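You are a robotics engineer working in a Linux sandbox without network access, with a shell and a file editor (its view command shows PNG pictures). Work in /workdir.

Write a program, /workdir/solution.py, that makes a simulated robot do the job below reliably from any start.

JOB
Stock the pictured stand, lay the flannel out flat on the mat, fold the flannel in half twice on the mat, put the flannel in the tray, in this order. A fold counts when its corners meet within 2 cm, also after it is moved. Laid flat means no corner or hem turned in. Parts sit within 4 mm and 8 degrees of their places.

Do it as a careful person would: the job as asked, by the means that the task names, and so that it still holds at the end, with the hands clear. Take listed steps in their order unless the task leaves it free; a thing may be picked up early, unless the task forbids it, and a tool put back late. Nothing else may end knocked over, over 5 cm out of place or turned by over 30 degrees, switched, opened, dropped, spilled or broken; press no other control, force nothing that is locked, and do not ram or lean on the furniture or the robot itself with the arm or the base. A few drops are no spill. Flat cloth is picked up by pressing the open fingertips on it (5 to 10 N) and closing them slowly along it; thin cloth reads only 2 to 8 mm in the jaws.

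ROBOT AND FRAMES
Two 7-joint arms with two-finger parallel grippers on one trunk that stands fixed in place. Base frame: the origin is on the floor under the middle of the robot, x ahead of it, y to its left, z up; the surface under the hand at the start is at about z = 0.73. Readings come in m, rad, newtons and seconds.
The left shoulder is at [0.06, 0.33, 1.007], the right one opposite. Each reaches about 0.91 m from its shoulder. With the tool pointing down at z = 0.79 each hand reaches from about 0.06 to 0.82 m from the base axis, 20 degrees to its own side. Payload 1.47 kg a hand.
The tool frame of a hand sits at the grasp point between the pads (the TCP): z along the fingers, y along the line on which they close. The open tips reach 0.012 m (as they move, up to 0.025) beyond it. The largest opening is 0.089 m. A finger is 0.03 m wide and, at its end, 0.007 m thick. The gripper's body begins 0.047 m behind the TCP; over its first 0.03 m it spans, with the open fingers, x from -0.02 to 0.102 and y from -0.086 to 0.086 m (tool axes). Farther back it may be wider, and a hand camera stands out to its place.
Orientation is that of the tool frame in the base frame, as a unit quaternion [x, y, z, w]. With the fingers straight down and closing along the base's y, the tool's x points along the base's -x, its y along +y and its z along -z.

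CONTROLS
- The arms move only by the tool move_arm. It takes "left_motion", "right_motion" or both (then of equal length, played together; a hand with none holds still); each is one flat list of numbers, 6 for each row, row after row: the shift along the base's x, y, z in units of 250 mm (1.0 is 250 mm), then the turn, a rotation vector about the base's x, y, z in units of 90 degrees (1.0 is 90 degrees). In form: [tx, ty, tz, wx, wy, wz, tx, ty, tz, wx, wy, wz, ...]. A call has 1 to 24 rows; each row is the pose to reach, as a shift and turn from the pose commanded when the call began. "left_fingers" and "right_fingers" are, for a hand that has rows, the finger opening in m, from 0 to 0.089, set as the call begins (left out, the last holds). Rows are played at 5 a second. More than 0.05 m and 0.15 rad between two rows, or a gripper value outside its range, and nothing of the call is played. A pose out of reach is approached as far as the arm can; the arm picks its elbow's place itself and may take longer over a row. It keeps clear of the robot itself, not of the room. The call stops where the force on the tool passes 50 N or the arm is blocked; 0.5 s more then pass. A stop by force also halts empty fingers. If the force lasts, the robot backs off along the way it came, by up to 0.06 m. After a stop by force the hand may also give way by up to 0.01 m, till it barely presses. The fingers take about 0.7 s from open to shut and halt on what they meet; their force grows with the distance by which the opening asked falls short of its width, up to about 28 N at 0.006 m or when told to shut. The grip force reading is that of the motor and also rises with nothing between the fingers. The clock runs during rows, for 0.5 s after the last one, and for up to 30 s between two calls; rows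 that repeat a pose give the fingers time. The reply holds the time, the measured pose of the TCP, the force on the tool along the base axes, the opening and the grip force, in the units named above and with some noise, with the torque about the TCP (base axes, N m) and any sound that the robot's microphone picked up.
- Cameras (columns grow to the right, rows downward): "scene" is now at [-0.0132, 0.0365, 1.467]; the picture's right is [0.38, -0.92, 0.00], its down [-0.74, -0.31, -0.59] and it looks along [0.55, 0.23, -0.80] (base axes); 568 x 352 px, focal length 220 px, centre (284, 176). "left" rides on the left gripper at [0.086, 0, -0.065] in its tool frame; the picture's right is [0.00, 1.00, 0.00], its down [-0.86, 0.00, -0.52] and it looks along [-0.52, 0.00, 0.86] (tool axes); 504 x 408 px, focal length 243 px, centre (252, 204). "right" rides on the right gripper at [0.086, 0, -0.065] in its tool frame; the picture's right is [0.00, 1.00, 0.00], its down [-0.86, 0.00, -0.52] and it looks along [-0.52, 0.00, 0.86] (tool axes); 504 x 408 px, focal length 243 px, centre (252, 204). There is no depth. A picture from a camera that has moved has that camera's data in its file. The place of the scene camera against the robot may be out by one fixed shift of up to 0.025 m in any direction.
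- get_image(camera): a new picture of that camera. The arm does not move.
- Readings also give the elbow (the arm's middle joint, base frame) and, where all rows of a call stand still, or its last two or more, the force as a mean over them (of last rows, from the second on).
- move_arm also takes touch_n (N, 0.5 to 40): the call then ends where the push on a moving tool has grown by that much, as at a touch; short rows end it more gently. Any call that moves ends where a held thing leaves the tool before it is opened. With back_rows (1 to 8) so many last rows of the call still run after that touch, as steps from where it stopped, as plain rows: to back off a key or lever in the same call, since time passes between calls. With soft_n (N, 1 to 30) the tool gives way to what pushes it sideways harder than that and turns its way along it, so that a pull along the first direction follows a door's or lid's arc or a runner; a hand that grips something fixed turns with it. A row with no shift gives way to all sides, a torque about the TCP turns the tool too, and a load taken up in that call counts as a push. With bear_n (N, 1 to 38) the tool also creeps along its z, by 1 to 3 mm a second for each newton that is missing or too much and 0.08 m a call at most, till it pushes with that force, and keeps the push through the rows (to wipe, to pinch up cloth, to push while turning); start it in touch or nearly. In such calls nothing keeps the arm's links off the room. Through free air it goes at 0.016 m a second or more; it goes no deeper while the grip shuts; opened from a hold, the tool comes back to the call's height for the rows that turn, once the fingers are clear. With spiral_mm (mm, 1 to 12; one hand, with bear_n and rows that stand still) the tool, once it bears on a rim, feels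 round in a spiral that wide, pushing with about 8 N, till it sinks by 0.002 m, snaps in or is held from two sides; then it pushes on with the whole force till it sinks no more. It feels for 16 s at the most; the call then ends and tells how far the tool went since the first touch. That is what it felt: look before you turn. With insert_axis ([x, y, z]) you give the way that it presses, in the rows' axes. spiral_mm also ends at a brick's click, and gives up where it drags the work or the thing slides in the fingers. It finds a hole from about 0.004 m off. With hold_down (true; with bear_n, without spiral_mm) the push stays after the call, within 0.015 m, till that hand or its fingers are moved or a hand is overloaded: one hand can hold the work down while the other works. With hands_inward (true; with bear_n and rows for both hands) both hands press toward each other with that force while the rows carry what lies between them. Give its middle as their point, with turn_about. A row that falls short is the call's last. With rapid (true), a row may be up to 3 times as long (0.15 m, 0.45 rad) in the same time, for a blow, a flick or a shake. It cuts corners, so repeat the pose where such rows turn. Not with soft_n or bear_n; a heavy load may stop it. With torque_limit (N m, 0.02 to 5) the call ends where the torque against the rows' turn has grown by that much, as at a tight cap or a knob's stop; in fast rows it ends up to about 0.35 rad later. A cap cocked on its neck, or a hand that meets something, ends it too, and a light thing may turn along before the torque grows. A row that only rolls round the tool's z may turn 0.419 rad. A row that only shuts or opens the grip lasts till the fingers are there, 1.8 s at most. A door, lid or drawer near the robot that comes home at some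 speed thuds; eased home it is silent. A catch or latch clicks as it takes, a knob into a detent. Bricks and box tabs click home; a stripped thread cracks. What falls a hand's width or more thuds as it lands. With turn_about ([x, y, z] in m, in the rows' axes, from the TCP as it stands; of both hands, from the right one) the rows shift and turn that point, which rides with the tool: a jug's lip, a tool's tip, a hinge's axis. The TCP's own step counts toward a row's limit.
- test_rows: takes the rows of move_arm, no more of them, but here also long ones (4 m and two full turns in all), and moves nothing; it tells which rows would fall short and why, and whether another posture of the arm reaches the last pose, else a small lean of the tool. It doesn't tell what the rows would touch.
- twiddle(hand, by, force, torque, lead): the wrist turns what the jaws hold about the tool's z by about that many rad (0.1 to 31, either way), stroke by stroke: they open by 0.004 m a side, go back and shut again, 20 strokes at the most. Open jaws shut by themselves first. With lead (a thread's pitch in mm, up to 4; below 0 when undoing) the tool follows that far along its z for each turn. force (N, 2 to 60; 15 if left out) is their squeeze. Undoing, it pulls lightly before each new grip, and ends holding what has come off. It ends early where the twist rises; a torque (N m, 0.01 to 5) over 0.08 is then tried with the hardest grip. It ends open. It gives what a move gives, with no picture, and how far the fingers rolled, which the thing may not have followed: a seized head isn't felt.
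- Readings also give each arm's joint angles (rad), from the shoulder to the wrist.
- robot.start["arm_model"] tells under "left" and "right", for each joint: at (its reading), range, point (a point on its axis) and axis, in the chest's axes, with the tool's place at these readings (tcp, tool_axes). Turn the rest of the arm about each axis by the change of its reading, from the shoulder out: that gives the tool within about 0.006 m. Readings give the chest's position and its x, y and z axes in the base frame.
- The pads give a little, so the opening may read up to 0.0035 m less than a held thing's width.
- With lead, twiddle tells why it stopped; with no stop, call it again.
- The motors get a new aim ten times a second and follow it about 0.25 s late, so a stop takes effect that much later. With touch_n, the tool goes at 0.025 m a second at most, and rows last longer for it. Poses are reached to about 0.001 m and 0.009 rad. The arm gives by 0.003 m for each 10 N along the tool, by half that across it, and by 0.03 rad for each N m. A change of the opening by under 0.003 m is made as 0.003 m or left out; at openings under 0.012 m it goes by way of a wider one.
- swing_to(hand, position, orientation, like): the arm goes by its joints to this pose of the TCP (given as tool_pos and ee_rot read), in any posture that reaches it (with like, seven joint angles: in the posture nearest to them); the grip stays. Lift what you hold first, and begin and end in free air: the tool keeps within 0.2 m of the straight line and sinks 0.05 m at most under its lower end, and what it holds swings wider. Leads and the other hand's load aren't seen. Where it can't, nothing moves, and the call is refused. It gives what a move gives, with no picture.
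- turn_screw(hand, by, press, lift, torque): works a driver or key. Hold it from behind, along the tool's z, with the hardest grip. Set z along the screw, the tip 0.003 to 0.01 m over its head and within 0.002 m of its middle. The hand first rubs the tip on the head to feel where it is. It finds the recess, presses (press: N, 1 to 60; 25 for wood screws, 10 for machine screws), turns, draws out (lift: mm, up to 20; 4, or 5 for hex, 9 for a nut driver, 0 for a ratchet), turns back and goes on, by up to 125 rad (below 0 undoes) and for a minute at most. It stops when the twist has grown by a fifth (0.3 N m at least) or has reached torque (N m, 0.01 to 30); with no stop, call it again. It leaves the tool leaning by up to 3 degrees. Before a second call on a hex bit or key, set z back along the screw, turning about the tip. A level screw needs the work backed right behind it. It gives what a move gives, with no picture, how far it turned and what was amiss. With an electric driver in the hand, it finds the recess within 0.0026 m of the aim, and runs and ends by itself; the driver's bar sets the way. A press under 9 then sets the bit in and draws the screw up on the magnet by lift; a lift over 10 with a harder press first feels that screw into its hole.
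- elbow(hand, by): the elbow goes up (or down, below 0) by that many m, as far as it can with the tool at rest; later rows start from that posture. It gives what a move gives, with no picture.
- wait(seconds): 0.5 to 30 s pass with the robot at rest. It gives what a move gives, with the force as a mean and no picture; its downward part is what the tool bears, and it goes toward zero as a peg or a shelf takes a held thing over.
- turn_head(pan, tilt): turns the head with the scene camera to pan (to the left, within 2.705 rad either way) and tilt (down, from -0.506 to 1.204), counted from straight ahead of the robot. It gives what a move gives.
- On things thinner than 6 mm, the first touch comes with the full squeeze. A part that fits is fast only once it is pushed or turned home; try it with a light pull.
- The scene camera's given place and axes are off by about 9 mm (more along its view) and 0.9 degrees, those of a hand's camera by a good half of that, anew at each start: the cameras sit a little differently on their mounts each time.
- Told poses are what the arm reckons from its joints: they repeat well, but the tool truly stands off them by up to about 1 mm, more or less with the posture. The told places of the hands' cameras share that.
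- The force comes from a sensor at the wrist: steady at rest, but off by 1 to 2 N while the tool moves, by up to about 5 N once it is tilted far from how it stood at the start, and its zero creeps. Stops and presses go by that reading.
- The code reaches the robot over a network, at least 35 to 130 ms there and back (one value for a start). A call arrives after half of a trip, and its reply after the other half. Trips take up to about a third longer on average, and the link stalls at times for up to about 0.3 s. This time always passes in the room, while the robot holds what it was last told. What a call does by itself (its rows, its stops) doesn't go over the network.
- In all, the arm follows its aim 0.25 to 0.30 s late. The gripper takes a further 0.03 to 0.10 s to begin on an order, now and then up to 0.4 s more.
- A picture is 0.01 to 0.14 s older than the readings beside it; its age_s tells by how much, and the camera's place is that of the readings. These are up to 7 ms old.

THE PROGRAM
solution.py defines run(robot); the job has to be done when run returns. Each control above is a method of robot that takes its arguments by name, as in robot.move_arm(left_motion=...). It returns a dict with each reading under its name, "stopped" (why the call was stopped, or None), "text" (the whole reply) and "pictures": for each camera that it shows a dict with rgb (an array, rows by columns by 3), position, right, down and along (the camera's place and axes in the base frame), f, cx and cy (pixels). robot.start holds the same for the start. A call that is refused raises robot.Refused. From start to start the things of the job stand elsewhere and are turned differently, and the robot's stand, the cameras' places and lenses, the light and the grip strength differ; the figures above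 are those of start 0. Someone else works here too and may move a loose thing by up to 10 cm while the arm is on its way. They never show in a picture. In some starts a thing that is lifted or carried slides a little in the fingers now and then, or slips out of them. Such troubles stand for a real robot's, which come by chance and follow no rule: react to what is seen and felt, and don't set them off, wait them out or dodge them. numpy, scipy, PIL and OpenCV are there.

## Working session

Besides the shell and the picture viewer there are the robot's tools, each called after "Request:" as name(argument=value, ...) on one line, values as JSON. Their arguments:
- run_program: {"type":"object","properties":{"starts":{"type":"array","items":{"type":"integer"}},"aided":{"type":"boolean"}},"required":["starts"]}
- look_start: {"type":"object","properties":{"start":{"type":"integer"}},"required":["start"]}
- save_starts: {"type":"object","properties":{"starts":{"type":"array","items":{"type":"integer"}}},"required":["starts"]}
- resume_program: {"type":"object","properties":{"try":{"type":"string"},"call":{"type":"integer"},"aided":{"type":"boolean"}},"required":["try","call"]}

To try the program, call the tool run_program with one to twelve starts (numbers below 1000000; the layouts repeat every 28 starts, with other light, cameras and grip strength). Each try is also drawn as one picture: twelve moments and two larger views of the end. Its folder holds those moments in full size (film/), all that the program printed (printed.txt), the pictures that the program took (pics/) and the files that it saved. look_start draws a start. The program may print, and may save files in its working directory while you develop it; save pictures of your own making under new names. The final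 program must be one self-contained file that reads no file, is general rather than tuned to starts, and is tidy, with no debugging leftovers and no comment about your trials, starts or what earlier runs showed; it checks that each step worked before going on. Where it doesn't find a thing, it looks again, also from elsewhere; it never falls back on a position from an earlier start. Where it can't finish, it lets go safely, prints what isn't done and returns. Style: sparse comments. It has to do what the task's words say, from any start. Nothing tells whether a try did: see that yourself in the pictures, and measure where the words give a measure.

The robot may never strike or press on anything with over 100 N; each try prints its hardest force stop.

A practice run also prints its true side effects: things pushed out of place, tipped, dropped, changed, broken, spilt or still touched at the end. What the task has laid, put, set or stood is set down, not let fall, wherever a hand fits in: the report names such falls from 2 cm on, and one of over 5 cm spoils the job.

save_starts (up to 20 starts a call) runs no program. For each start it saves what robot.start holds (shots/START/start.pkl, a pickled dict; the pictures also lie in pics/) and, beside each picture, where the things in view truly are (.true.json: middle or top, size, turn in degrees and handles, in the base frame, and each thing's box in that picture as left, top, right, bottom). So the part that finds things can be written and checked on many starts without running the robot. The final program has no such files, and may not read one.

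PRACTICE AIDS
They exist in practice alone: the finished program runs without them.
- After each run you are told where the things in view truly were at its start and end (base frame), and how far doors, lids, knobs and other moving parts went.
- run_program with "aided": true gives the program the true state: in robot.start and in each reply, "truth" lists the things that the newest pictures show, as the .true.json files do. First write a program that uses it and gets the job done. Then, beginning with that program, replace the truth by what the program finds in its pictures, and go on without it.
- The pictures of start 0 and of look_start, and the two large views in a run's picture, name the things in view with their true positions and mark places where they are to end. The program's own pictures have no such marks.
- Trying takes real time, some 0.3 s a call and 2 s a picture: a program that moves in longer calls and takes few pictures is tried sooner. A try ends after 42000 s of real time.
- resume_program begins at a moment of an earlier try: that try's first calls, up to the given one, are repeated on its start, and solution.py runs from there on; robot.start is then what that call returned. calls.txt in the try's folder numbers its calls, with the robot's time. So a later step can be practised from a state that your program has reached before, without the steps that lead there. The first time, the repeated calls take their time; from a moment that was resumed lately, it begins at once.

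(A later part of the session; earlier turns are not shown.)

```bash
cd /workdir; cat src/50_cloth.py
```

```text
# ---------------------------------------------------------------- handling the flannel

# depth: how far in from a hem or crease the cloth is held. gap, gathered: the openings between which the pressed fingers
# gather a ridge. drift: how far the hand moves inward meanwhile, so that the outer finger sweeps an edge up. tilt: sets
# both fingertips down. press: the push. rise: how far the hand lifts off before it shuts. top: the cloth's height.
Bite = namedtuple("Bite", "depth gap gathered drift tilt press rise top")
HEM = Bite(0.034, 0.044, 0.012, 0.016, 0.02, 6, 0, 0.002)
SHEET = Bite(0.018, 0.036, 0.012, 0, 0, 6, 0, 0.002)
STRIP = Bite(0.018, 0.052, 0.026, 0, 0, 8, 0.0075, 0.004)
PACKET = Bite(0.036, 0.048, 0.012, 0.018, 0.04, 7, 0, 0.007)
OVERLAP = 0.012
LEANS = sorted(grid(np.linspace(-0.7, 0.7, 15), np.linspace(-0.4, 0.4, 9)), key=lambda lean: lean ** 2 @ [1, 3])
Stop = namedtuple("Stop", "place height yaw")


class Pinch(namedtuple("Pinch", "hand mark offset yaw inward bite cost")):
    """A pinch beside a mark, which is a point of the flannel's outline."""

    @staticmethod
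    def across(hand, mark, along, inward, bite, flip):
        offset = inward * (bite.depth - bite.gap / 2) * (bite.drift > 0) + along * OVERLAP
        yaw = wrap(angle_of(along) + flip, azimuth(hand, mark + offset) - PI)
        return Pinch(hand, mark, offset, yaw, inward, bite, 0.3 * (flip != 0))

    @property
    def held(self):
        return self.mark + self.offset + self.inward * self.bite.drift

    def with_bite(self, **changes):
        return self._replace(bite=self.bite._replace(**changes))

    def pose(self, z):
        return Pose.by_point(vec(self.mark + self.offset, z), self.yaw, self.inward * self.bite.tilt)


def abreast(middle, facing, span):
    """The places of the two hands side by side."""
    return {hand: middle + side * span / 2 * left_of(heading(facing)) for hand, side in zip(HANDS, (1, -1))}


def trailing(length, run_up, floor=0.0):
    """How far short of their last place, and how high, the hands pass as they lay down cloth that hangs by length.
    The lower hem touches down at a glancing angle, so that it is dragged out straight and not turned under."""
    return [(length + run_up, length + 0.04), (length + run_up, length + 0.006), (length - 0.025, length - 0.019),
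            (0.03, floor + 0.035), (0.012, floor + 0.016), (0, floor + 0.008)]


class Hands:
    """Pinches, carries and lets go of cloth."""

    def __init__(self, bench):
        self.bench, self.rig = bench, bench.rig
        self.holding, self.missed = {}, []

    # ---- planning

    def lack(self, hand, pose, gap):
        """By how much reach and room fall short at a pose, in m."""
        elbow_room = norm((pose.point([0, 0, -0.25]) - SHOULDER[hand])[:2]) - 0.225
        slacks = [reach_slack(hand, pose) - 0.012, elbow_room, 0.05 * (wrist_slack(hand, pose) - 0.15),
                  self.bench.hand_room(pose, gap, 0, floor=TABLE - 0.005)]
        return -sum(min(0, slack) for slack in slacks)

    def strain(self, pinch):
        """How awkward a pinch is; one like a pinch that has missed counts as more so."""
        lack = self.lack(pinch.hand, pinch.pose(self.bench.support(pinch.held) + 0.005), pinch.bite.gap)
        misses = sum(norm(pinch.held - other.held) < 0.03 and abs(wrap(pinch.yaw - other.yaw, 0, PI)) < 0.3 for other in self.missed)
        return pinch.cost + 0.6 * misses + (np.inf if lack > 0.008 else 100 * lack)

    def posture(self, hand, stop, way):
        """The most upright pose for a stop, leaning along the way rather than aside, with its cost."""
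        best = (np.inf, None)
        for ahead, aside in LEANS:
            cost = ahead ** 2 + 3 * aside ** 2
            if cost > best[0]:
                break
            height = TABLE + stop.height + 0.017 * (abs(ahead) + abs(aside))
            pose = Pose.by_point(vec(stop.place, height), stop.yaw, ahead * way + aside * left_of(way))
            best = min(best, (cost + 200 * self.lack(hand, pose, 0.028), pose), key=lambda option: option[0])
        crossed = max(0, -stop.place[1] * np.sign(SHOULDER[hand][1]) - 0.3)
        return best[0] + 8 * crossed, best[1]

    def routes(self, stops, way):
        """The hands' poses for their stops, and how awkward they are at the worst."""
        postures = {hand: [self.posture(hand, stop, way) for stop in stops[hand]] for hand in stops}
        routes = {hand: [pose for _, pose in postures[hand]] for hand in stops}
        crowding = max(max(0, 0.012 - apart(a, b)) for a, b in zip(*routes.values())) if len(routes) > 1 else 0
        return routes, sum(max(cost for cost, _ in postures[hand]) for hand in stops) + 1000 * crowding

    def best_pair(self, options, stops_of, way, limit):
        """The easiest pair of pinches, of each hand's options, with which the stops can be reached; with its cost."""
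        rated = [[(self.strain(pinch), pinch) for pinch in options[hand]] for hand in HANDS]
        best = (limit, None)
        for (first, left), (second, right) in sorted(itertools.product(*rated), key=lambda pair: pair[0][0] + pair[1][0])[:12]:
            if first + second >= best[0]:
                break
            pair = {"left": left, "right": right}
            best = min(best, (first + second + self.routes(stops_of(pair), way)[1], pair), key=lambda option: option[0])
        return best

    # ---- handling

    def holds(self):
        """Whether each hand that had cloth still has it."""
        kept = {hand: pinch for hand, pinch in self.holding.items() if self.rig.gap(hand) > 0.0007}
        whole, self.holding = len(kept) == len(self.holding), kept
        return whole

    def tips(self, hand):
        return self.rig.pose(hand).point([0, 0, tip_reach(0)])

    def hover(self, pinch):
        arrived = self.bench.travel(pinch.hand, pinch.pose(self.bench.support(pinch.held) + 0.06), fingers=pinch.bite.gap)
        self.missed += [] if arrived else [pinch]
        return arrived

    def press(self, pinches):
        """Sets the open fingertips on the cloth. Returns whether they bear on it."""
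        rig, force = self.rig, max(pinch.bite.press for pinch in pinches)
        rig.move({pinch.hand: [pinch.pose(self.bench.support(pinch.held) + pinch.bite.top + 0.003)] for pinch in pinches}, step=0.012, rest=1)
        return self.bear([pinch.hand for pinch in pinches], force)

    def bear(self, hands, force):
        return any(self.rig.stay(hands, 7, bear_n=force) and all(self.rig.force(hand)[2] > 0.4 * force for hand in hands) for _ in range(3))

    def tilt_down(self, pinch):
        """Tilts a hand that presses on a heap of cloth till its outer finger touches the ground beside it."""
        rig, hand, gap = self.rig, pinch.hand, pinch.bite.gap
        for _ in range(2):
            ends = rig.pose(hand).point(grid([0], (-gap / 2 - 0.003, gap / 2 + 0.003), [tip_reach(gap)]))
            aloft = ends[:, 2].min() - self.bench.support(pinch.held)
            dbg("  aloft", hand, round(aloft * 1000, 1))
            if aloft > 0.001:
                pinch = pinch.with_bite(tilt=pinch.bite.tilt + min(0.15, (aloft + 0.0005) / (gap + 0.006)))
                rig.go(hand, pinch.pose(self.tips(hand)[2]), rest=1)
                self.bear([hand], pinch.bite.press)
            else:
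                break

    def close(self, pinches, bearing):
        """Closes the pressed fingers step by step and lifts a little. Returns whether each hand has caught cloth."""
        rig, bite, hands = self.rig, pinches[0].bite, [pinch.hand for pinch in pinches]
        if bearing:
            steps = round((bite.gap - bite.gathered) / 0.008)
            for opening in np.linspace(bite.gap, bite.gathered, steps + 1)[1:]:
                rig.move({pinch.hand: [rig.aim[pinch.hand].moved(vec(pinch.inward * bite.drift / steps, 0))] for pinch in pinches},
                         fingers=opening, bear_n=bite.press)
            if bite.rise:
                rig.move({hand: [rig.aim[hand].moved(bite.rise * UP)] for hand in hands}, rest=1)
            rig.stay(hands, 1, fingers=0)
            dbg("  shut", [rig.gap(hand) for hand in hands])
            dbg_look(self, "shut", hands)
            self.holding.update(zip(hands, pinches))
        rig.move({pinch.hand: [Pose.by_point(self.tips(pinch.hand) + 0.02 * UP, pinch.yaw)] for pinch in pinches}, step=0.008, rest=1)
        dbg("pinch", bearing, hands, [rig.gap(hand) for hand in hands])
        self.holds()
        self.missed += [pinch for pinch in pinches if pinch.hand not in self.holding]
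        return all(hand in self.holding for hand in hands)

    def take_tip(self, pinch):
        """Goes over a tip of the flannel, follows it if it has shifted and pinches it. Returns whether the hand holds it."""
        for _ in range(4):
            if self.strain(pinch) == np.inf or not self.hover(pinch):
                break
            into = unit(pinch.held - pinch.mark)
            near = Outline(self.rig.look(pinch.hand), pinch.mark, 0.24, self.bench.support(pinch.held) - TABLE + pinch.bite.top)
            tip = near.tip_near(pinch.mark, into)
            dbg("near", pinch.hand, None if tip is None else (tip - pinch.mark) * 1000, corner_truth(pinch.mark if tip is None else tip))
            if tip is not None and self.strain(pinch._replace(mark=tip)) < np.inf:
                pinch = pinch._replace(mark=tip)
            if near.covers(pinch.mark + pinch.offset):
                bearing = self.press([pinch])
                if bearing and pinch.bite.drift and not near.covers(pinch.mark + pinch.offset - pinch.inward * pinch.bite.gap / 2):
                    self.tilt_down(pinch)
                if self.close([pinch], bearing):
                    return True
                pinch = pinch._replace(offset=pinch.offset + 0.007 * into)
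            elif near.found:
                pinch = pinch._replace(mark=near.outermost(pinch.mark, -into))
            else:
                break
        self.missed.append(pinch)
        return False

    def take_both(self, pair, outline):
        """Pinches with both hands at once, if the flannel still lies as outlined. Returns whether both hold it."""
        self.bench.park("left")
        if not (self.hover(pair["right"]) and self.hover(pair["left"]) and outline.unmoved([self.rig.look(hand) for hand in HANDS])):
            return False
        for wider in (0, 0.008, 0.02):
            pinches = [pinch.with_bite(gap=pinch.bite.gap + wider) for hand, pinch in pair.items() if hand not in self.holding]
            if wider:
                self.rig.stay([pinch.hand for pinch in pinches], 3, fingers=pinches[0].bite.gap)
            if self.close(pinches, self.press(pinches)):
                break
        return len(self.holding) == 2

    def carry(self, stops, way, step, rest=0, **options):
        """Takes the held cloth through stops. Returns whether all went well."""
        done = self.rig.move(self.routes(stops, way)[0], step=step, rest=rest, **options)
        if not done and self.rig.bumped():
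            self.bench.bumps += 1
        return self.holds() and (done or "touch_n" in options)

    def release(self, way, sweep=0.0):
        """Opens the hands and lifts them; with a sweep, the rear fingers first stroke the pinched hem flat."""
        rig, hands = self.rig, sorted(self.holding)
        ends = {hand: Stop(self.tips(hand)[:2], self.tips(hand)[2] - TABLE, rig.aim[hand].yaw) for hand in hands}
        rig.stay(hands, 2, fingers=0.028)
        self.holding = {}
        strokes = [([(0.005, 0), (sweep, -0.002)], 0.006)] * (sweep > 0) + [([(sweep + 0.004, 0.012), (sweep + 0.012, 0.05)], 0.014)]
        for path, step in strokes:
            self.carry({hand: [Stop(end.place + way * ahead, end.height + up, end.yaw) for ahead, up in path]
                        for hand, end in ends.items()}, way, step, rest=1)

    def let_go(self):
        """Takes whatever cloth the hands still hold back to where they pinched it, and lets go of it there."""
        self.holds()
        for hand in set(HANDS) - set(self.holding):
            if self.holding:
                self.rig.go(hand, self.rig.aim[hand].moved(0.03 * UP), fingers=0.03)
                self.bench.park(hand)
        if self.holding:
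            pinches, stops = dict(self.holding), {}
            way = -unit(sum(pinch.inward for pinch in pinches.values()))
            for hand, pinch in pinches.items():
                tips, floor = self.tips(hand), self.bench.support(pinch.held) - TABLE
                short = min(0.12, norm(tips - vec(pinch.held, TABLE + 0.02)))
                stops[hand] = [Stop(pinch.held - short * way, min(tips[2] - TABLE, short + 0.02), pinch.yaw),
                               Stop(pinch.held, floor + pinch.bite.top + 0.008, pinch.yaw)]
            self.carry(stops, way, 0.025, rest=1)
            self.holding = pinches
            self.release(way, 0.03)


class Folder(Hands):
    """Spreads the flannel, folds it twice and lays it in the tray."""
    HANDY = vec(0.38, 0.16)
    MOST_STEPS = 30

    def __init__(self, bench):
        super().__init__(bench)
        self.place, self.tried, self.laid_hem = bench[MAT].p[:2], [], []
        self.passes, self.layered = 0, False

    def look(self, height=0.42, top=HEM.top):
        """The whole outline from above; where it is cut off or missing, the hand looks again from elsewhere."""
        bench, place = self.bench, self.place
        hand = "left" if place[1] > 0.03 else "right"
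        bench.park(other_hand(hand))
        for attempt, shift in enumerate([(0, 0), (0, 0), (0.05, -0.15), (-0.1, 0.15), (0.1, 0.1), (-0.1, -0.1)]):
            view = bench.view_of(hand, place, height + 0.02 * attempt, -PI / 2, 0.12)
            outline = Outline(view, place, 0.9, bench.support(place) - TABLE + top)
            if outline.whole and (norm(outline.middle - place) < 0.07 or attempt > 1):
                self.place = outline.middle
                dbg("outline %.3f uneven %.1f" % (outline.area / SIDE ** 2, 1000 * outline.unevenness()), outline.size, cloth_truth())
                return outline
            place, height = outline.middle if outline.found else bench[MAT].p[:2] + shift, 0.42
        raise Trouble("the flannel was not found")

    def spot(self, length, width):
        """The middle and the yaw of a rectangle on the mat that is clear of other things and handy."""
        bench, options, half = self.bench, [], vec(length, width) / 2
        rim = np.array([vec(place * half, 0.008) for place in grid(*[np.linspace(-1, 1, 11)] * 2) if np.abs(place).max() > 0.99])
        leeway = MAT.size[:2] / 2 - half
        for x, y, yaw in grid(np.linspace(-leeway[0], leeway[0], 17), np.linspace(-leeway[1], leeway[1], 23), (-0.1, -0.05, 0, 0.05, 0.1)):
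            middle = bench[MAT].p + [x, y, 0]
            points = turned(yaw).apply(rim) + middle
            rooms = vec(bench[MAT].inset(points).min() + 0.006, -bench[TRAY].inset(points).max() - 0.02, 0.003 - bench[BOARD].inset(points).max(),
                        bench[STAND].distance(points).min(), bench[LEAFLET].distance(points).min() - 0.04)
            options.append((np.exp(-rooms / 0.012).sum() + 2 * np.abs(middle[:2] - self.HANDY).sum() + 0.5 * abs(yaw), middle[:2], yaw))
        return min(options, key=lambda option: option[0])[1:]

    # ---- laying it out flat

    @staticmethod
    def pinches(hand, tip, side):
        """Ways of pinching a tip: a flat one across the hem that leaves it on that side, a rolled one across its point."""
        rolled = 1 - rises(tip.angle, 0.9, 1.3)
        for twist, flip in grid((0, 0.4, -0.4, 0.8, 1.2), (0, PI)):
            along = heading(angle_of(tip.ways[side]) + side * (rolled * tip.angle / 2 + twist))
            flat = Pinch.across(hand, tip.p, along, side * left_of(along), HEM, flip)
            share = max(rolled, rises(twist, 0.2, 0.8))
            offset = (1 - share) * flat.offset + share * 0.022 * unit(tip.ways[1] + tip.ways[-1])
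            yield flat._replace(offset=offset, cost=0.1 * (flip != 0) + 1.2 * abs(twist)).with_bite(drift=HEM.drift * (share < 0.5))

    @staticmethod
    def laying(pair, spot, span):
        """The stops that trail the hanging flannel onto the mat, from its far side toward the robot."""
        (middle, facing), length = spot, SIDE - HEM.depth
        turn = wrap(facing + PI / 2 - angle_of(pair["left"].mark - pair["right"].mark))
        path = [(length - 0.07, length + 0.04)] + trailing(length, 0.08)
        return {hand: [Stop(abreast(middle + (short + SIDE / 2 - length) * heading(facing), facing, span)[hand], up,
                            wrap(facing + PI / 2, pinch.yaw + turn, PI)) for short, up in path] for hand, pinch in pair.items()}

    def lifting(self, pair, spot, span):
        """The stops that lift the held hem from where the hands are and turn it across the spot."""
        tips, stops = {hand: self.tips(hand)[:2] for hand in HANDS}, {hand: [] for hand in HANDS}
        across, middle = tips["left"] - tips["right"], (tips["left"] + tips["right"]) / 2
        top = {hand: laying[0] for hand, laying in self.laying(pair, spot, span).items()}
        goal, turn = (top["left"].place + top["right"].place) / 2, wrap(spot[1] + PI / 2 - angle_of(across))
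        for share, rise in ((0, 0.2), (0.15, 0.45), (0.4, 0.7), (0.7, 0.9), (1, 1)):
            places = abreast(middle + share * (goal - middle), spot[1] - (1 - share) * turn, span + (1 - rise) * (norm(across) - span))
            for hand in HANDS:
                stops[hand].append(Stop(places[hand], top[hand].height * rise, pair[hand].yaw + share * (top[hand].yaw - pair[hand].yaw)))
        return stops

    def choose(self, outline, spot):
        """The best pinches at the two ends of a hem, in the order in which to make them."""
        def stops_of(pair):
            return {hand: stops[2::4] for hand, stops in self.laying(pair, spot, SIDE - 2 * OVERLAP).items()}

        def history(a, b):
            """A hem that was tried counts as worse; the one just laid is known not to be doubled."""
            clean = all(any(norm(tip.p - corner) < 0.02 for corner in self.laid_hem) for tip in (a, b))
            return 0.6 * sum(norm(a.p - c) + norm(b.p - d) < 0.09 for c, d in self.tried) - clean * rises(outline.area / SIDE ** 2, 0.8, 0.88)

        hems = sorted(((cost + history(a, b), a, b) for cost, a, b in outline.hems()), key=lambda hem: hem[0])
        best = (hems[0][0] + 4 if hems else 0, None, None)
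        for (cost, a, b), (first, second) in itertools.product(hems, (HANDS, HANDS[::-1])):
            turn = abs(wrap(spot[1] + PI / 2 - angle_of(a.p - b.p if first == "left" else b.p - a.p)))
            cost += 0.3 * turn
            if cost < best[0] and turn < 1.9:
                options = {first: list(self.pinches(first, a, 1)), second: list(self.pinches(second, b, -1))}
                strain, pair = self.best_pair(options, stops_of, heading(spot[1]), best[0] - cost)
                if pair:
                    best = (cost + strain, [pair[first], pair[second]][::1 if a.angle < b.angle else -1], (a.p, b.p))
        dbg("choose %.2f" % best[0], best[1] and [(p.hand, p.mark, round(p.yaw, 2), p.bite.drift > 0, corner_truth(p.mark)) for p in best[1]])
        self.tried += [best[2]] if best[1] else []
        return best[1]

    def take_hem(self, first, second):
        """Pinches one tip, draws it aside if the other hand needs the room, and pinches the other."""
        self.bench.park(second.hand)
        if not self.take_tip(first):
            return False
        away = unit(first.mark - second.mark)
        for shift in np.arange(0, 0.13, 0.02):
            stop = Stop(self.holding[first.hand].held + away * shift, 0.02 + 0.012 * (shift > 0), first.yaw)
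            pose = self.posture(first.hand, stop, away)[1]
            if min(apart(pose, second.pose(TABLE + up)) for up in (0, 0.06)) > 0.025:
                break
        if shift > 0 and not self.carry({first.hand: [stop]}, away, 0.02, rest=1):
            return False
        return self.take_tip(second) and len(self.holding) == 2

    def lay(self, pair, spot):
        """Lifts the held hem, draws it taut and lays the flannel on the spot."""
        way, widest = heading(spot[1]), SIDE - 2 * OVERLAP + 0.008
        span = min(norm(self.tips("left") - self.tips("right")), widest - 0.015)
        while span < 0.25 and self.routes(self.lifting(pair, spot, span), way)[1] > 2:
            span += 0.02
        if not self.carry(self.lifting(pair, spot, span), way, 0.035, rest=2):
            return
        if not self.carry({hand: stops[:1] for hand, stops in self.laying(pair, spot, widest).items()}, way, 0.003, touch_n=4):
            return
        dbg("stretched", span, norm(self.tips("left") - self.tips("right")), self.rig.gap("left"), self.rig.gap("right"))
        laying = self.laying(pair, spot, norm(self.tips("left") - self.tips("right")) - 0.005)
        if not self.carry({hand: stops[:3] for hand, stops in laying.items()}, way, 0.025, rest=3):
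            return
        dbg_look(self, "hang")
        if self.carry({hand: stops[3:] for hand, stops in laying.items()}, way, 0.026, rest=2):
            self.release(-way, HEM.depth + 0.016)
            self.place, self.laid_hem = spot[0], list(abreast(spot[0] - way * SIDE / 2, spot[1], SIDE).values())

    def shake_out(self, outline, spot):
        """Lifts the flannel by a light pinch of its top layer, so that folds fall open, and lays it on the spot."""
        places = outline.inside[::max(1, len(outline.inside) // 40)]
        places = places[cKDTree(outline.points).query(places)[0] > 0.018]
        options = [Pinch(hand, place, np.zeros(2), wrap(yaw, azimuth(hand, place) - PI), left_of(heading(yaw)), STRIP, 5 * norm(place - outline.middle))
                   for place, hand, yaw in itertools.product(places, HANDS, (-PI / 2, PI))]
        pinch = min(options, key=self.strain, default=None)
        if pinch is None or self.strain(pinch) == np.inf:
            raise Trouble("the flannel lies where no hand can pinch it")
        self.bench.park(other_hand(pinch.hand))
        for force in (2, 3, 4.5, 7):
            if self.hover(pinch) and self.close([pinch.with_bite(press=force)], self.press([pinch.with_bite(press=force)])):
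                way, end = vec(-1, 0), spot[0] - [0.1, 0]
                stops = [Stop(pinch.held, 0.12, pinch.yaw)] + [Stop(end - way * short, up, pinch.yaw) for short, up in ((0.1, 0.42), (0.22, 0.38), (0.2, 0.28), (0.06, 0.1), (0, 0.015))]
                if self.carry({pinch.hand: stops}, way, 0.03, rest=1):
                    self.release(way)
                self.place = spot[0]
                return

    def spread(self, outline):
        spot = self.spot(SIDE, SIDE)
        dbg("spot", spot[0] - self.bench[MAT].p[:2], spot[1])
        self.passes += 1
        doubled = (self.layered or self.passes % 5 == 0) and outline.area < 0.62 * SIDE ** 2
        pinches = None if doubled else self.choose(outline, spot)
        self.layered, self.laid_hem = False, []
        if pinches is None:
            self.shake_out(outline, spot)
        elif self.take_hem(*pinches):
            self.lay({pinch.hand: pinch for pinch in pinches}, spot)

    def is_flat(self, outline):
        return outline.unevenness() < 0.011 + 0.0006 * min(self.passes, 8) and self.bench[MAT].inset(outline.corners).min() > -0.012

    # ---- folding and stowing

    def moving(self, pair, middle, way):
        """The stops that lift the flannel by a crease till it hangs, and trail it down along a way about a middle."""
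        bite, (left, right) = pair["left"].bite, (pair[hand].held for hand in HANDS)
        turn, length = wrap(angle_of(way) + PI / 2 - angle_of(left - right), 0, PI), SIDE / 2 - SHEET.depth
        end, floor = middle + way * (length - SIDE / 4), self.bench.support(middle) - TABLE + bite.top / 2
        path = [((left + right) / 2, length + 0.04, 0)]
        path += [(end - way * short, up, turn) for short, up in trailing(length, 0.08 if bite.drift else 0.11, floor)]
        return {hand: [Stop(abreast(place, angle_of(left - right) - PI / 2 + twist, 0.99 * norm(left - right))[hand], up, pinch.yaw + twist)
                       for place, up, twist in path] for hand, pinch in pair.items()}

    def take_up(self, outline, marks, bite, middle, ways):
        """Lifts the flannel by the line between two marks and brings it to where it starts to trail. Returns the way to lay it."""
        along = unit(marks["right"] - marks["left"])
        options = {hand: [Pinch.across(hand, marks[hand], side * along, left_of(along), bite, flip) for flip in (0, PI)]
                   for hand, side in zip(HANDS, (1, -1))}
        plans = [self.best_pair(options, lambda pair: self.moving(pair, middle, way), way, 12) + (way,) for way in ways]
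        cost, pair, way = min(plans, key=lambda plan: plan[0])
        dbg("plan", [round(plan[0], 2) for plan in plans], middle, way, pair and [(p.mark, round(p.yaw, 2)) for p in pair.values()])
        if pair and self.take_both(pair, outline):
            self.place, self.layered = middle, True
            if self.carry({hand: stops[:2] for hand, stops in self.moving(pair, middle, way).items()}, way, 0.022, rest=1):
                dbg_look(self, "high")
                return way
        return None

    def lay_down(self, middle, way):
        stops = self.moving(self.holding, middle, way)
        if (self.carry({hand: stops[hand][1:3] for hand in HANDS}, way, 0.02, rest=2)
                and self.carry({hand: stops[hand][3:] for hand in HANDS}, way, 0.024, rest=1)):
            dbg_look(self, "down")
            self.release(way)
            self.place = middle

    def fold(self, outline, marks, bite, spot, ways):
        """Folds the flannel along the line between two marks: its halves hang together and are laid down as one."""
        way = self.take_up(outline, {hand: outline.nearest(marks[hand], marks[other_hand(hand)]) for hand in HANDS}, bite, spot, ways)
        if way is not None:
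            self.lay_down(spot, way)

    def first_fold(self, outline):
        (near_left, near_right, far_right, far_left), (spot, yaw) = outline.corners, self.spot(SIDE, SIDE / 2)
        marks = {"left": (far_left + far_right) / 2, "right": (near_left + near_right) / 2}
        self.fold(outline, marks, SHEET, spot, [heading(yaw + turn) for turn in (-PI / 2, PI / 2)])

    def second_fold(self, outline):
        (near_left, near_right, far_right, far_left), (spot, yaw) = outline.box, self.spot(SIDE / 2, SIDE / 2)
        marks = {"left": (near_left + far_left) / 2, "right": (near_right + far_right) / 2}
        self.fold(outline, marks, STRIP, spot, [-heading(yaw)])

    def stow(self, outline):
        """Carries the packet by its second crease and draws it into the tray over the far rim."""
        tray = Clearer(self.bench).find_tray()
        if self.take_up(outline, dict(zip(HANDS, outline.box)), PACKET, tray.p[:2], [-heading(tray_heading(tray))]) is None:
            return
        seen = find_level(TRAY, [self.rig.look(hand) for hand in HANDS], tray.p, np.arange(0, PI / 2, 0.04))
        dbg("tray from above", seen.score, against_truth(seen))
        if seen.score > 0.3 and 0.008 < norm(seen.p - tray.p) < 0.13:
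            tray = self.bench.note(seen)
        self.lay_down(tray.p[:2], -heading(tray_heading(tray)))

    def is_stowed(self, outline):
        tray = fit(self.bench[TRAY], [outline.view], (8, 6, 4, 3, 2), LEVEL)
        dbg("tray at last", tray.score, against_truth(tray), tray.inset(outline.points).min())
        return outline.is_rectangle(SIDE / 2, SIDE / 2) and tray.score > 0.3 and tray.inset(outline.points).min() > 0.003

    def run(self):
        """Does one step at a time and looks; a flannel that has come undone is laid out afresh."""
        steps = [(self.spread, self.is_flat, 0.42, HEM.top, "lay the flannel out flat"),
                 (self.first_fold, lambda outline: outline.is_rectangle(SIDE / 2, SIDE), 0.35, STRIP.top, "fold the flannel once"),
                 (self.second_fold, lambda outline: outline.is_rectangle(SIDE / 2, SIDE / 2), 0.28, PACKET.top, "fold the flannel again"),
                 (self.stow, self.is_stowed, 0.3, PACKET.top, "put the flannel in the tray")]
        self.bench.lowest = TABLE + 0.13
        Clearer(self.bench).run()
        done, stalls, outline = 0, 0, self.look()
        for _ in range(self.MOST_STEPS):
            step, _, height, top, name = steps[done]
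            step(outline)
            self.let_go()
            outline = self.look(height, top)
            if steps[done][1](outline):
                done, stalls = done + 1, 0
            elif done and stalls < 2 and (steps[done - 1][1](outline) or done == 1 and outline.unevenness() < 0.016):
                stalls += 1
            else:
                done = 0
            dbg("STEP", name, "->", done, "t=%.0f" % self.rig.now["t"])
            if done == len(steps):
                return
        raise Trouble("it could not " + steps[done][4])
```

```bash
cd /workdir; cat src/10_core.py src/20_view.py src/28_bench.py src/90_main.py
```

```text
"""Stocks the polishing stand, then spreads the flannel, folds it twice and lays it in the tray."""
import contextlib
import copy
import itertools
from collections import namedtuple
from functools import cached_property, lru_cache

import cv2
import numpy as np
from scipy import ndimage
from scipy.optimize import least_squares
from scipy.spatial import cKDTree
from scipy.spatial.transform import Rotation as Rot

PI = np.pi
UP = np.array([0.0, 0.0, 1.0])
TABLE = 0.73
BOARD_TOP = TABLE + 0.01
TRAY_FLOOR = TABLE + 0.004
SIDE = 0.335
OPEN = 0.089
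HANDS = ("left", "right")
SHOULDER = {"left": np.array([0.06, 0.33, 1.007]), "right": np.array([0.06, -0.33, 1.007])}
CAMERA_MOUNT = np.array([0.086, 0.0, -0.065])
CAMERA_AXES = np.array([[0, 1, 0], [-0.855, 0, -0.519], [-0.519, 0, 0.855]]).T
POINTING_DOWN = Rot.from_quat([0, 1, 0, 0])


class Trouble(Exception):
    """A step could not be done."""


def vec(*parts):
    return np.hstack(parts).astype(float)


def norm(v):
    return np.linalg.norm(v, axis=-1)


def unit(v):
    return np.asarray(v, float) / max(np.linalg.norm(v), 1e-9)


def heading(angle):
    return np.array([np.cos(angle), np.sin(angle)])


def angle_of(v):
    return np.arctan2(v[1], v[0])


def left_of(v):
    return np.array([-v[1], v[0]])


def wrap(angle, about=0.0, period=2 * PI):
    return (angle - about + period / 2) % period - period / 2 + about


def turned(yaw):
    return Rot.from_rotvec(yaw * UP)


def rises(values, low, high):
    return np.clip((values - low) / (high - low), 0, 1)


def grid(*axes):
    return np.array(list(itertools.product(*axes)), float)


# ---------------------------------------------------------------- the hands

def tip_reach(gap):
    """How far the fingertips stand beyond the TCP; they swing on an arc."""
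    return float(np.interp(gap, [0, 0.02, 0.035, 0.05, 0.07, OPEN], [0.0255, 0.0257, 0.025, 0.0235, 0.019, 0.012]))


def finger_points(gap, side, reach):
    return np.vstack([grid((-0.015, 0, 0.015), side * (gap / 2 + vec(0, 0.007 + 0.45 * back)), [reach - back])
                      for back in np.linspace(0, reach + 0.047, 7)])


@lru_cache(maxsize=None)
def hand_points(gap, shut_to):
    """Points all over a hand whose fingers close from one opening to another."""
    body = grid(np.linspace(-0.02, 0.02, 3), np.linspace(-0.086, 0.086, 9), (-0.047, -0.077))
    camera = grid(np.linspace(0.04, 0.102, 4), np.linspace(-0.03, 0.03, 4), (-0.047, -0.09))
    wrist = np.array([vec((0.052 if z < 0.2 else 0.06) * heading(a), -z) for a in np.arange(12) * PI / 6 for z in np.arange(0.09, 0.42, 0.04)])
    return np.vstack([body, camera, wrist] + [finger_points(gap, side, tip_reach(shut_to)) for side in (-1, 1)])


class Pose:
    """A tool pose: place, yaw (not wrapped) and lean (the level way in which the fingers point, in rad)."""

    def __init__(self, p, yaw, lean=(0.0, 0.0)):
        self.p, self.yaw, self.lean = np.array(p, float), float(yaw), np.array(lean, float)

    @staticmethod
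    def of(p, rot, near_yaw):
        z = rot.apply(UP)
        lean = unit(z[:2]) * np.arctan2(norm(z[:2]), -z[2])
        x = (Pose.tilt(lean).inv() * rot).apply([1, 0, 0])
        return Pose(p, wrap(angle_of(-x), near_yaw), lean)

    @staticmethod
    def tilt(lean):
        return Rot.from_rotvec([lean[1], -lean[0], 0.0])

    @staticmethod
    def by_point(place, yaw, lean=(0.0, 0.0), point=(0.0, 0.0, 0.0255)):
        """The pose that brings a point of the tool (the shut fingertips, if none is named) to a place."""
        pose = Pose(place, yaw, lean)
        return pose.moved(-pose.rot.apply(point))

    @cached_property
    def rot(self):
        return Pose.tilt(self.lean) * turned(self.yaw) * POINTING_DOWN

    def point(self, local):
        return self.p + self.rot.apply(local)

    def moved(self, shift):
        return Pose(self.p + shift, self.yaw, self.lean)

    def at_height(self, z):
        return Pose(vec(self.p[:2], z), self.yaw, self.lean)

    def backed(self, distance):
        return Pose(self.point(-distance * UP), self.yaw, self.lean)

    def toward(self, other, share):
        return Pose(self.p + share * (other.p - self.p), self.yaw + share * (other.yaw - self.yaw),
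                    self.lean + share * (other.lean - self.lean))


def azimuth(hand, p):
    return angle_of(np.asarray(p)[:2] - SHOULDER[hand][:2])


def wrist_slack(hand, pose):
    """How far the last joint is from its end stop, in rad; the stop is where the camera faces the shoulder."""
    turn = pose.yaw - azimuth(hand, pose.point([0, 0, -0.25]))
    return min(-0.09 - turn, turn + 6.19)


def reach_slack(hand, pose):
    """How much farther the arm could stretch, in m."""
    axis = pose.rot.apply(UP)
    flange = pose.p - 0.247 * axis - SHOULDER[hand]
    across = flange - axis * (flange @ axis)
    return 0.64 - norm(flange - 0.076 * unit(across))


def within_reach(hand, pose):
    return wrist_slack(hand, pose) > 0.3 and reach_slack(hand, pose) > 0.005


def other_hand(hand):
    return HANDS[hand == "left"]


def apart(first, second):
    """The room between the two hands at these poses."""
    a, b = (pose.point(hand_points(0.05, 0)) for pose in (first, second))
    return cKDTree(a).query(b)[0].min()


def viewpoint(target, height, yaw, slant=0.0):
    """The pose whose camera is height above the target and sees it clear of the fingers, slant off the plumb line."""
    ahead = heading(yaw)
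    eye = vec(np.asarray(target)[:2] - ahead * height * np.tan(slant), TABLE + height)
    return Pose.by_point(eye, yaw, ahead * (slant - 0.3), CAMERA_MOUNT)


class Rig:
    """The robot, with the poses last commanded and the corrections of the hand cameras' mounts."""

    def __init__(self, robot):
        self.robot, self.now, self.sounds = robot, robot.start, ""
        self.aim = {hand: self.pose(hand) for hand in HANDS}
        self.mount = {hand: np.zeros(6) for hand in HANDS}

    def pose(self, hand):
        p, wrist = np.array(self.now[hand + "_tool_pos"]), self.now[hand + "_joint angles"][6]
        near_yaw = azimuth(hand, p) - PI + (wrist if hand == "left" else -wrist)
        return Pose.of(p, Rot.from_quat(self.now[hand + "_ee_rot"]), near_yaw)

    def force(self, hand):
        return np.array(self.now.get(hand + "_mean force", self.now[hand + "_wrist_force"]))

    def gap(self, hand):
        return self.now[hand + "_finger_gap"]

    def bumped(self):
        return "leant on" in self.now["text"] or "was blocked" in self.now["text"]

    def rows(self, hand, poses):
        start = self.aim[hand]
        back = start.rot.inv()
        return [float(x) for q in poses for x in vec((q.p - start.p) / 0.25, (q.rot * back).as_rotvec() / (PI / 2))]

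    def play(self, tracks, fingers=None, **options):
        """Plays a pose a row for each hand. Returns whether all rows ran to their end."""
        count = len(next(iter(tracks.values())))
        for first in range(0, count, 24):
            part = {hand: track[first:first + 24] for hand, track in tracks.items()}
            call = {hand + "_motion": self.rows(hand, poses) for hand, poses in part.items()}
            if fingers is not None and first == 0:
                call.update({hand + "_fingers": float(np.clip(fingers, 0, OPEN)) for hand in part})
            self.now = self.robot.move_arm(**call, **options)
            self.sounds += "".join(text for text in self.now["text"].splitlines() if text.startswith("heard"))
            whole = not self.now["stopped"] and "out of reach" not in self.now["text"]
            for hand, poses in part.items():
                rested = len(poses) > 1 and poses[-1] is poses[-2] and norm(self.force(hand)) < 2.5
                self.aim[hand] = poses[-1] if whole and not options and not rested else self.pose(hand)
            if not whole:
                return False
        return True

    def tracks(self, routes, step, rest):
        """Cuts routes (waypoints for each hand, None to stay) into rows of at most step metres."""
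        tracks = {hand: [self.aim[hand]] for hand in routes}
        for goals in zip(*routes.values()):
            legs = [(track[-1], goal or track[-1]) for track, goal in zip(tracks.values(), goals)]
            size = max(max(norm(b.p - a.p) / step, np.hypot(b.yaw - a.yaw, norm(b.lean - a.lean)) / 0.13) for a, b in legs)
            count = max(1, int(np.ceil(size)))
            for track, (a, b) in zip(tracks.values(), legs):
                track += [a.toward(b, (k + 1) / count) for k in range(count)]
        return {hand: track[1:] + track[-1:] * rest for hand, track in tracks.items()}

    def move(self, routes, step=0.04, fingers=None, rest=0, **options):
        return self.play(self.tracks(routes, step, rest), fingers, **options)

    def go(self, hand, *route, **options):
        return self.move({hand: route}, **options)

    def stay(self, hands, rows=1, fingers=None, **options):
        hands = [hands] if isinstance(hands, str) else hands
        return self.play({hand: [self.aim[hand]] * rows for hand in hands}, fingers, **options)

    def settle(self, hand, pose, step=0.02):
        """Goes to a pose and works off what the arm misses it by."""
        for _ in range(3):
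            if not self.go(hand, pose, step=step, rest=2):
                return False
            there = self.pose(hand)
            if norm(there.p - pose.p) < 0.0004 and (there.rot * pose.rot.inv()).magnitude() < 0.005:
                break
        return True

    def can_play(self, routes):
        """Asks the robot whether the arms could follow these routes."""
        tracks = self.tracks(routes, 0.2, 0)
        count = len(next(iter(tracks.values())))
        picks = np.unique(np.linspace(0, count - 1, min(count, 24)).round().astype(int))
        reply = self.robot.test_rows(**{hand + "_motion": self.rows(hand, [track[k] for k in picks])
                                        for hand, track in tracks.items()})
        return "every row is in reach" in reply["text"]

    def swing(self, hand, pose):
        """Goes to a pose in free air by the joints, ending with the elbow up."""
        sign, bearing = (-1 if hand == "left" else 1), azimuth(hand, pose.p)
        like = [sign * bearing, 0.0, 0.0, 1.8, 0.0, 1.3, -sign * (pose.yaw - bearing + PI)]
        try:
            self.now = self.robot.swing_to(hand=hand, position=pose.p.tolist(), orientation=pose.rot.as_quat().tolist(),
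                                           like=[float(angle) for angle in like])
        except self.robot.Refused:
            return False
        self.aim[hand] = pose
        return self.stay(hand, 2)

    def look(self, hand):
        picture = self.robot.get_image(camera=hand)["pictures"][hand]
        return View(picture, self.mount[hand], self.gap(hand))


# ---------------------------------------------------------------- pictures

class View:
    """A picture with its camera; mount corrects the told camera (shift and turn in its own axes)."""

    def __init__(self, picture, mount, gap=OPEN):
        self.picture, self.rgb, self.gap = picture, picture["rgb"], gap
        told = np.column_stack([picture["right"], picture["down"], picture["along"]])
        self.eye = picture["position"] + told @ mount[:3]
        self.axes = told @ Rot.from_rotvec(mount[3:]).as_matrix()
        self.f, self.centre = picture["f"], np.array([picture["cx"], picture["cy"]]) - 0.5

    def project(self, points):
        local = (np.asarray(points) - self.eye) @ self.axes
        return self.centre + self.f * local[..., :2] / np.maximum(local[..., 2:], 1e-3)

    def rays(self, pixels):
        flat = (np.asarray(pixels, float) - self.centre) / self.f
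        return np.concatenate([flat, np.ones(flat.shape[:-1] + (1,))], -1) @ self.axes.T

    def on_plane(self, pixels, z):
        rays = self.rays(pixels)
        return self.eye + rays * (z - self.eye[2]) / np.minimum(rays[..., 2:], -1e-3)

    def blank(self, outlines=()):
        """A mask of the picture without its border and without the hulls of these sets of pixels."""
        mask = np.pad(np.ones(np.subtract(self.rgb.shape[:2], 6), np.uint8), 3)
        for pixels in outlines:
            hull = cv2.convexHull(np.clip(pixels, -2000, 2000).round().astype(np.int32))
            cv2.polylines(cv2.fillConvexPoly(mask, hull, 0), [hull], True, 0, 5)
        return mask

    @cached_property
    def mask(self):
        """The pixels that the hand's own fingers leave free."""
        fingers = [(finger_points(self.gap - 0.003, side, tip_reach(self.gap) - 0.002) - CAMERA_MOUNT) @ CAMERA_AXES for side in (-1, 1)]
        mask = self.blank(self.centre + self.f * local[:, :2] / local[:, 2:] for local in fingers)
        mask[int(self.centre[1] + 0.72 * self.f):] = 0
        return mask

    def masked(self, mask):
        view = copy.copy(self)
        view.mask = mask
        return view

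    def without(self, things):
        return self.masked(self.mask & self.blank(self.project(thing.hull()) for thing in things))

    def shows(self, pixels):
        cols, rows = (np.clip(pixels[..., k].round(), 0, self.mask.shape[1 - k] - 1).astype(int) for k in (0, 1))
        return self.mask[rows, cols] > 0

    @cached_property
    def smooth(self):
        return cv2.GaussianBlur(self.rgb.astype(np.float32), (0, 0), 0.6) + 12

    @cached_property
    def tones(self):
        """Brightness, red over green and green over blue, on log scales."""
        red, green, blue = np.log(self.smooth).transpose(2, 0, 1)
        return np.dstack([(red + green + blue) / 3, red - green, green - blue])


def sample(image, pixels):
    pixels = pixels.astype(np.float32)
    return cv2.remap(image, pixels[..., 0], pixels[..., 1], cv2.INTER_LINEAR, borderMode=cv2.BORDER_REPLICATE)


class Plan:
    """A square grid on a level plane, onto which pictures are drawn as seen from above."""

    def __init__(self, middle, size, cell, z=TABLE):
        self.count, self.cell, self.z = int(size / cell), cell, z
        self.corner = np.asarray(middle)[:2] + size / 2
        self.places = self.place(np.indices((self.count, self.count))[::-1].transpose(1, 2, 0))

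    def place(self, pixels):
        return self.corner - np.asarray(pixels, float)[..., ::-1] * self.cell

    def pixel(self, places):
        return (self.corner - np.asarray(places)[..., :2])[..., ::-1] / self.cell

    def draw(self, view, image):
        """The image on this grid, and where the view shows the grid."""
        pixels = view.project(np.dstack([self.places, np.full(self.places.shape[:2], self.z)]))
        return sample(image, pixels), view.shows(pixels)


def grain(plan, view):
    tone, seen = plan.draw(view, view.tones[..., 0])
    fine = cv2.GaussianBlur(tone, (0, 0), 0.8) - cv2.GaussianBlur(tone, (0, 0), 6)
    fine /= np.sqrt(cv2.GaussianBlur(fine ** 2, (0, 0), 8)) + 0.015
    return np.clip(128 + 50 * fine, 0, 255).astype(np.uint8), ndimage.binary_erosion(seen, iterations=10)


def same_spots(first, second):
    """Pixels of two grain pictures that show the same spots."""
    here = cv2.goodFeaturesToTrack(first[0], 150, 0.02, 12, mask=(first[1] & second[1]).astype(np.uint8), blockSize=9)
    if here is None:
        return np.zeros((2, 0, 2))
    there = cv2.calcOpticalFlowPyrLK(first[0], second[0], here, None, winSize=(25, 25), maxLevel=2)[0]
    pairs = [(a, b) for a, b in zip(here[:, 0], there[:, 0]) if norm(a - b) < 15 and np.corrcoef(
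        cv2.getRectSubPix(first[0], (25, 25), a).ravel(), cv2.getRectSubPix(second[0], (25, 25), b).ravel())[0, 1] > 0.6]
    return np.reshape(pairs, (-1, 2, 2)).transpose(1, 0, 2)


def calibrate(pictures, middle):
    """The mount correction with which pictures from all round agree about the table and the board."""
    mount, plan = np.zeros(6), Plan(middle, 0.8, 0.0016)
    for scale in (0.003, 0.001):
        views = [View(picture, mount) for picture in pictures]
        grains = [grain(plan, view) for view in views]
        links = []
        for pair in itertools.combinations(range(len(views)), 2):
            spots = plan.place(same_spots(*(grains[k] for k in pair)))
            links.append([(k, views[k].project(np.insert(places, 2, TABLE, 1))) for k, places in zip(pair, spots)])

        def misfit(guess):
            tried = [View(picture, guess) for picture in pictures]
            low, high = (np.vstack([tried[a].on_plane(pa, z) - tried[b].on_plane(pb, z) for (a, pa), (b, pb) in links])[:, :2]
                         for z in (TABLE, BOARD_TOP))
            return vec(np.where((norm(low) < norm(high))[:, None], low, high).ravel() / scale, guess[:3] / 0.01, guess[3:] / 0.02)

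        mount = least_squares(misfit, mount, loss="cauchy", x_scale=0.005).x
    return mount


# ---------------------------------------------------------------- the work bench

class Bench:
    """What is known to stand on the table, and moves that keep clear of it."""

    def __init__(self, rig):
        self.rig, self.things, self.bumps = rig, {}, 0
        self.wall, self.lowest = np.inf, TABLE

    def __getitem__(self, shape):
        return self.things[shape]

    def note(self, thing):
        self.things[thing.shape] = thing
        return thing

    def room(self, points, skip=(), floor=TABLE + 0.001):
        """How far points keep from all things but those skipped, beyond the berth that each needs."""
        rooms = [thing.distance(points).min() - shape.berth for shape, thing in self.things.items() if shape not in skip and shape is not MAT]
        sill = 0.055 * (points[:, 2] > TABLE + 0.3)
        return min(rooms + [points[:, 2].min() - floor, self.wall - (points[:, 1] + sill).max()])

    def hand_room(self, pose, gap=OPEN, shut_to=None, **options):
        return self.room(pose.point(hand_points(round(gap, 3), round(gap if shut_to is None else shut_to, 3))), **options)

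    def support(self, place):
        return BOARD_TOP if self[BOARD].inset(place)[0] > 0 else TRAY_FLOOR if self[TRAY].inset(place)[0] > 0 else TABLE

    def route(self, hand, goal, load=None):
        """The lowest clear way up, over and down to a goal; load is a held thing in the tool's frame."""
        start, gap, skip = self.rig.aim[hand], self.rig.gap(hand), [load.shape] if load else []
        points = np.vstack([hand_points(round(gap, 2), 0)] + ([load.hull()] if load else []))
        middle, other = start.toward(goal, 0.5), self.rig.aim[other_hand(hand)]
        inner = Pose(vec(0.38, np.clip(middle.p[1], -0.1, 0.55), 0), middle.yaw)
        aside = [Pose(pose.p + 0.14 * unit((pose.p - other.p) * [1, 1, 0]), pose.yaw) for pose in (start, goal)]
        berth = min(0.04, apart(start, other), apart(goal, other)) - 0.008
        for via in ([], [inner], aside):
            for z in np.arange(max(TABLE + 0.04, self.lowest), TABLE + 0.3, 0.01):
                way = [pose.at_height(max(z, pose.p[2])) for pose in [start] + via + [goal]]
                steps = [a.toward(b, share) for a, b in zip(way, way[1:]) for share in np.linspace(0, 1, 9)]
                if all(self.room(pose.point(points), skip) > (0.006 if load else 0.015) for pose in steps):
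                    if all(apart(pose, other) > berth for pose in steps):
                        return way + [goal]
                    break
        return [start.at_height(max(start.p[2], TABLE + 0.2)), goal.at_height(max(goal.p[2], TABLE + 0.2)), goal]

    def travel(self, hand, goal, load=None, fingers=None):
        """Takes a hand to a goal; where the arm's posture is in the way, it swings into a new one up in the air."""
        rig, route = self.rig, self.route(hand, goal, load)
        if not rig.can_play({hand: route}):
            here = rig.aim[hand]
            above = [pose.at_height(max(pose.p[2], TABLE + 0.18)) for pose in (here, goal)]
            inner = Pose(vec(0.4, np.clip(goal.p[1], -0.1, 0.55), TABLE + 0.2), goal.yaw)
            rig.go(hand, above[0])
            if not rig.swing(hand, inner) or not rig.can_play({hand: self.route(hand, goal, load)}):
                return False
            route = self.route(hand, goal, load)
        arrived = rig.go(hand, *route, step=0.03 if load else 0.045, fingers=fingers, rest=2)
        if not arrived and rig.bumped():
            self.back_off(hand)
        return arrived

    def back_off(self, hand):
        """Frees an arm that has met something: toward the open middle of the table and upright."""
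        self.bumps += 1
        here = self.rig.pose(hand)
        away = vec(0.05 * unit(vec(0.42, 0.25) - here.p[:2]), 0.01)
        self.rig.go(hand, Pose(here.p + away, here.yaw, here.lean / 2), step=0.01, rest=2)
        if self.bumps > 4:
            raise Trouble("an arm keeps meeting something")

    def park(self, hand):
        pose = Pose((0.36, 0.52, TABLE + 0.22), -1.8) if hand == "left" else Pose((0.33, -0.17, TABLE + 0.22), -1.6)
        if norm(self.rig.aim[hand].p - pose.p) > 0.02:
            self.travel(hand, pose)

    def view_of(self, hand, target, height, yaw, slant):
        """A picture of a spot, from the wanted side or the nearest one that is free and in reach."""
        for turn, more in sorted(grid(np.arange(-3, 3.1, 0.3), (0, 0.2, 0.4)), key=lambda pair: abs(pair[0]) + 2 * pair[1]):
            pose = viewpoint(target, height, yaw + turn, slant + more)
            if within_reach(hand, pose) and self.hand_room(pose) > 0.015 and self.travel(hand, pose, fingers=OPEN):
                break
        return self.rig.look(hand)

    def find(self, search, views, hand, place):
        """Notes what a search of the pictures finds; while that is doubtful, the hand looks again from other sides."""
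        for attempt in range(4):
            thing = search(views)
            if thing.score > 0.35:
                return self.note(thing)
            views = views + [self.view_of(hand, place + 0.07 * heading(2 * attempt + k), 0.4, -0.5 - attempt - k, 0.2) for k in (0, 1.5)]
        raise Trouble(f"the {thing.shape.name} was not found")

    def survey(self):
        """Looks round with both hands, calibrates their cameras and finds everything."""
        rig, pictures = self.rig, {hand: [] for hand in HANDS}
        tours = {"left": [((0.56, 0.56), -0.3, 0.25), ((0.36, 0.58), -0.3, 0.1), ((0.46, 0.6), -1.6, 0.15),
                          ((0.39, 0.58), -3.0, 0.2), ((0.46, 0.6), -4.4, 0.3)],
                 "right": [((0.58, 0.14), 0.15, 0.5), ((0.42, -0.04), -0.3, 0.2), ((0.42, -0.1), -1.6, 0.1),
                           ((0.36, -0.05), -3.0, 0.2), ((0.44, 0.16), -4.4, 0.45)]}
        rig.move({hand: [rig.aim[hand].at_height(max(rig.aim[hand].p[2], TABLE + 0.28))] for hand in HANDS}, fingers=OPEN)
        for stops in zip(*tours.values()):
            rig.move({hand: [viewpoint(target, 0.37, yaw, slant)] for hand, (target, yaw, slant) in zip(tours, stops)}, rest=2)
            for hand in HANDS:
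                pictures[hand].append(rig.look(hand).picture)
        rig.move({"left": [Pose((0.4, 0.56, 1.0), -3.0)], "right": [Pose((0.3, -0.22, 1.0), -3.0)]})
        views = {}
        for hand, middle in (("left", (0.45, 0.5)), ("right", (0.45, 0.0))):
            rig.mount[hand] = calibrate(pictures[hand], middle)
            views[hand] = [View(picture, rig.mount[hand]) for picture in pictures[hand]]
        both = views["left"] + views["right"]
        self.find(find_leaflet, both, "left", vec(0.55, 0.2))
        for shape, seen, hand, place, yaws in ((BOARD, views["left"], "left", vec(0.45, 0.55), np.arange(-0.5, 0.5, 0.03)),
                                               (MAT, both, "left", vec(0.47, 0.2), np.arange(-0.1, 0.11, 0.02)),
                                               (TRAY, views["right"], "right", vec(0.45, -0.08), np.arange(0, PI / 2, 0.04))):
            self.find(lambda seen: find_level(shape, seen, place, yaws), seen, hand, place)
        self.wall = find_wall(views["left"], self[BOARD])
        self.note(find_stand(views["left"], self[BOARD].p + [0.04, 0, 0], 0.66))
        for shape in PARTS:
            self.note(find_part(shape, views["left"], self[BOARD].p, 0.62))



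# ---------------------------------------------------------------- the job

def run(robot):
    bench = Bench(Rig(robot))
    try:
        bench.survey()
    except Exception as trouble:
        print(f"Neither the stand nor the flannel is done: {trouble}.")
        return
    for worker, undone in ((Stocker(bench), "The stand is not fully stocked"), (Folder(bench), "The flannel is not folded and in the tray")):
        try:
            worker.run()
        except Exception as trouble:
            print(f"{undone}: {trouble}.")
            dbg(__import__("traceback").format_exc()[-900:])
            bench.bumps = 0
            with contextlib.suppress(Trouble, robot.Refused):
                worker.let_go()
    with contextlib.suppress(Trouble, robot.Refused):
        for hand in HANDS:
            bench.park(hand)
```

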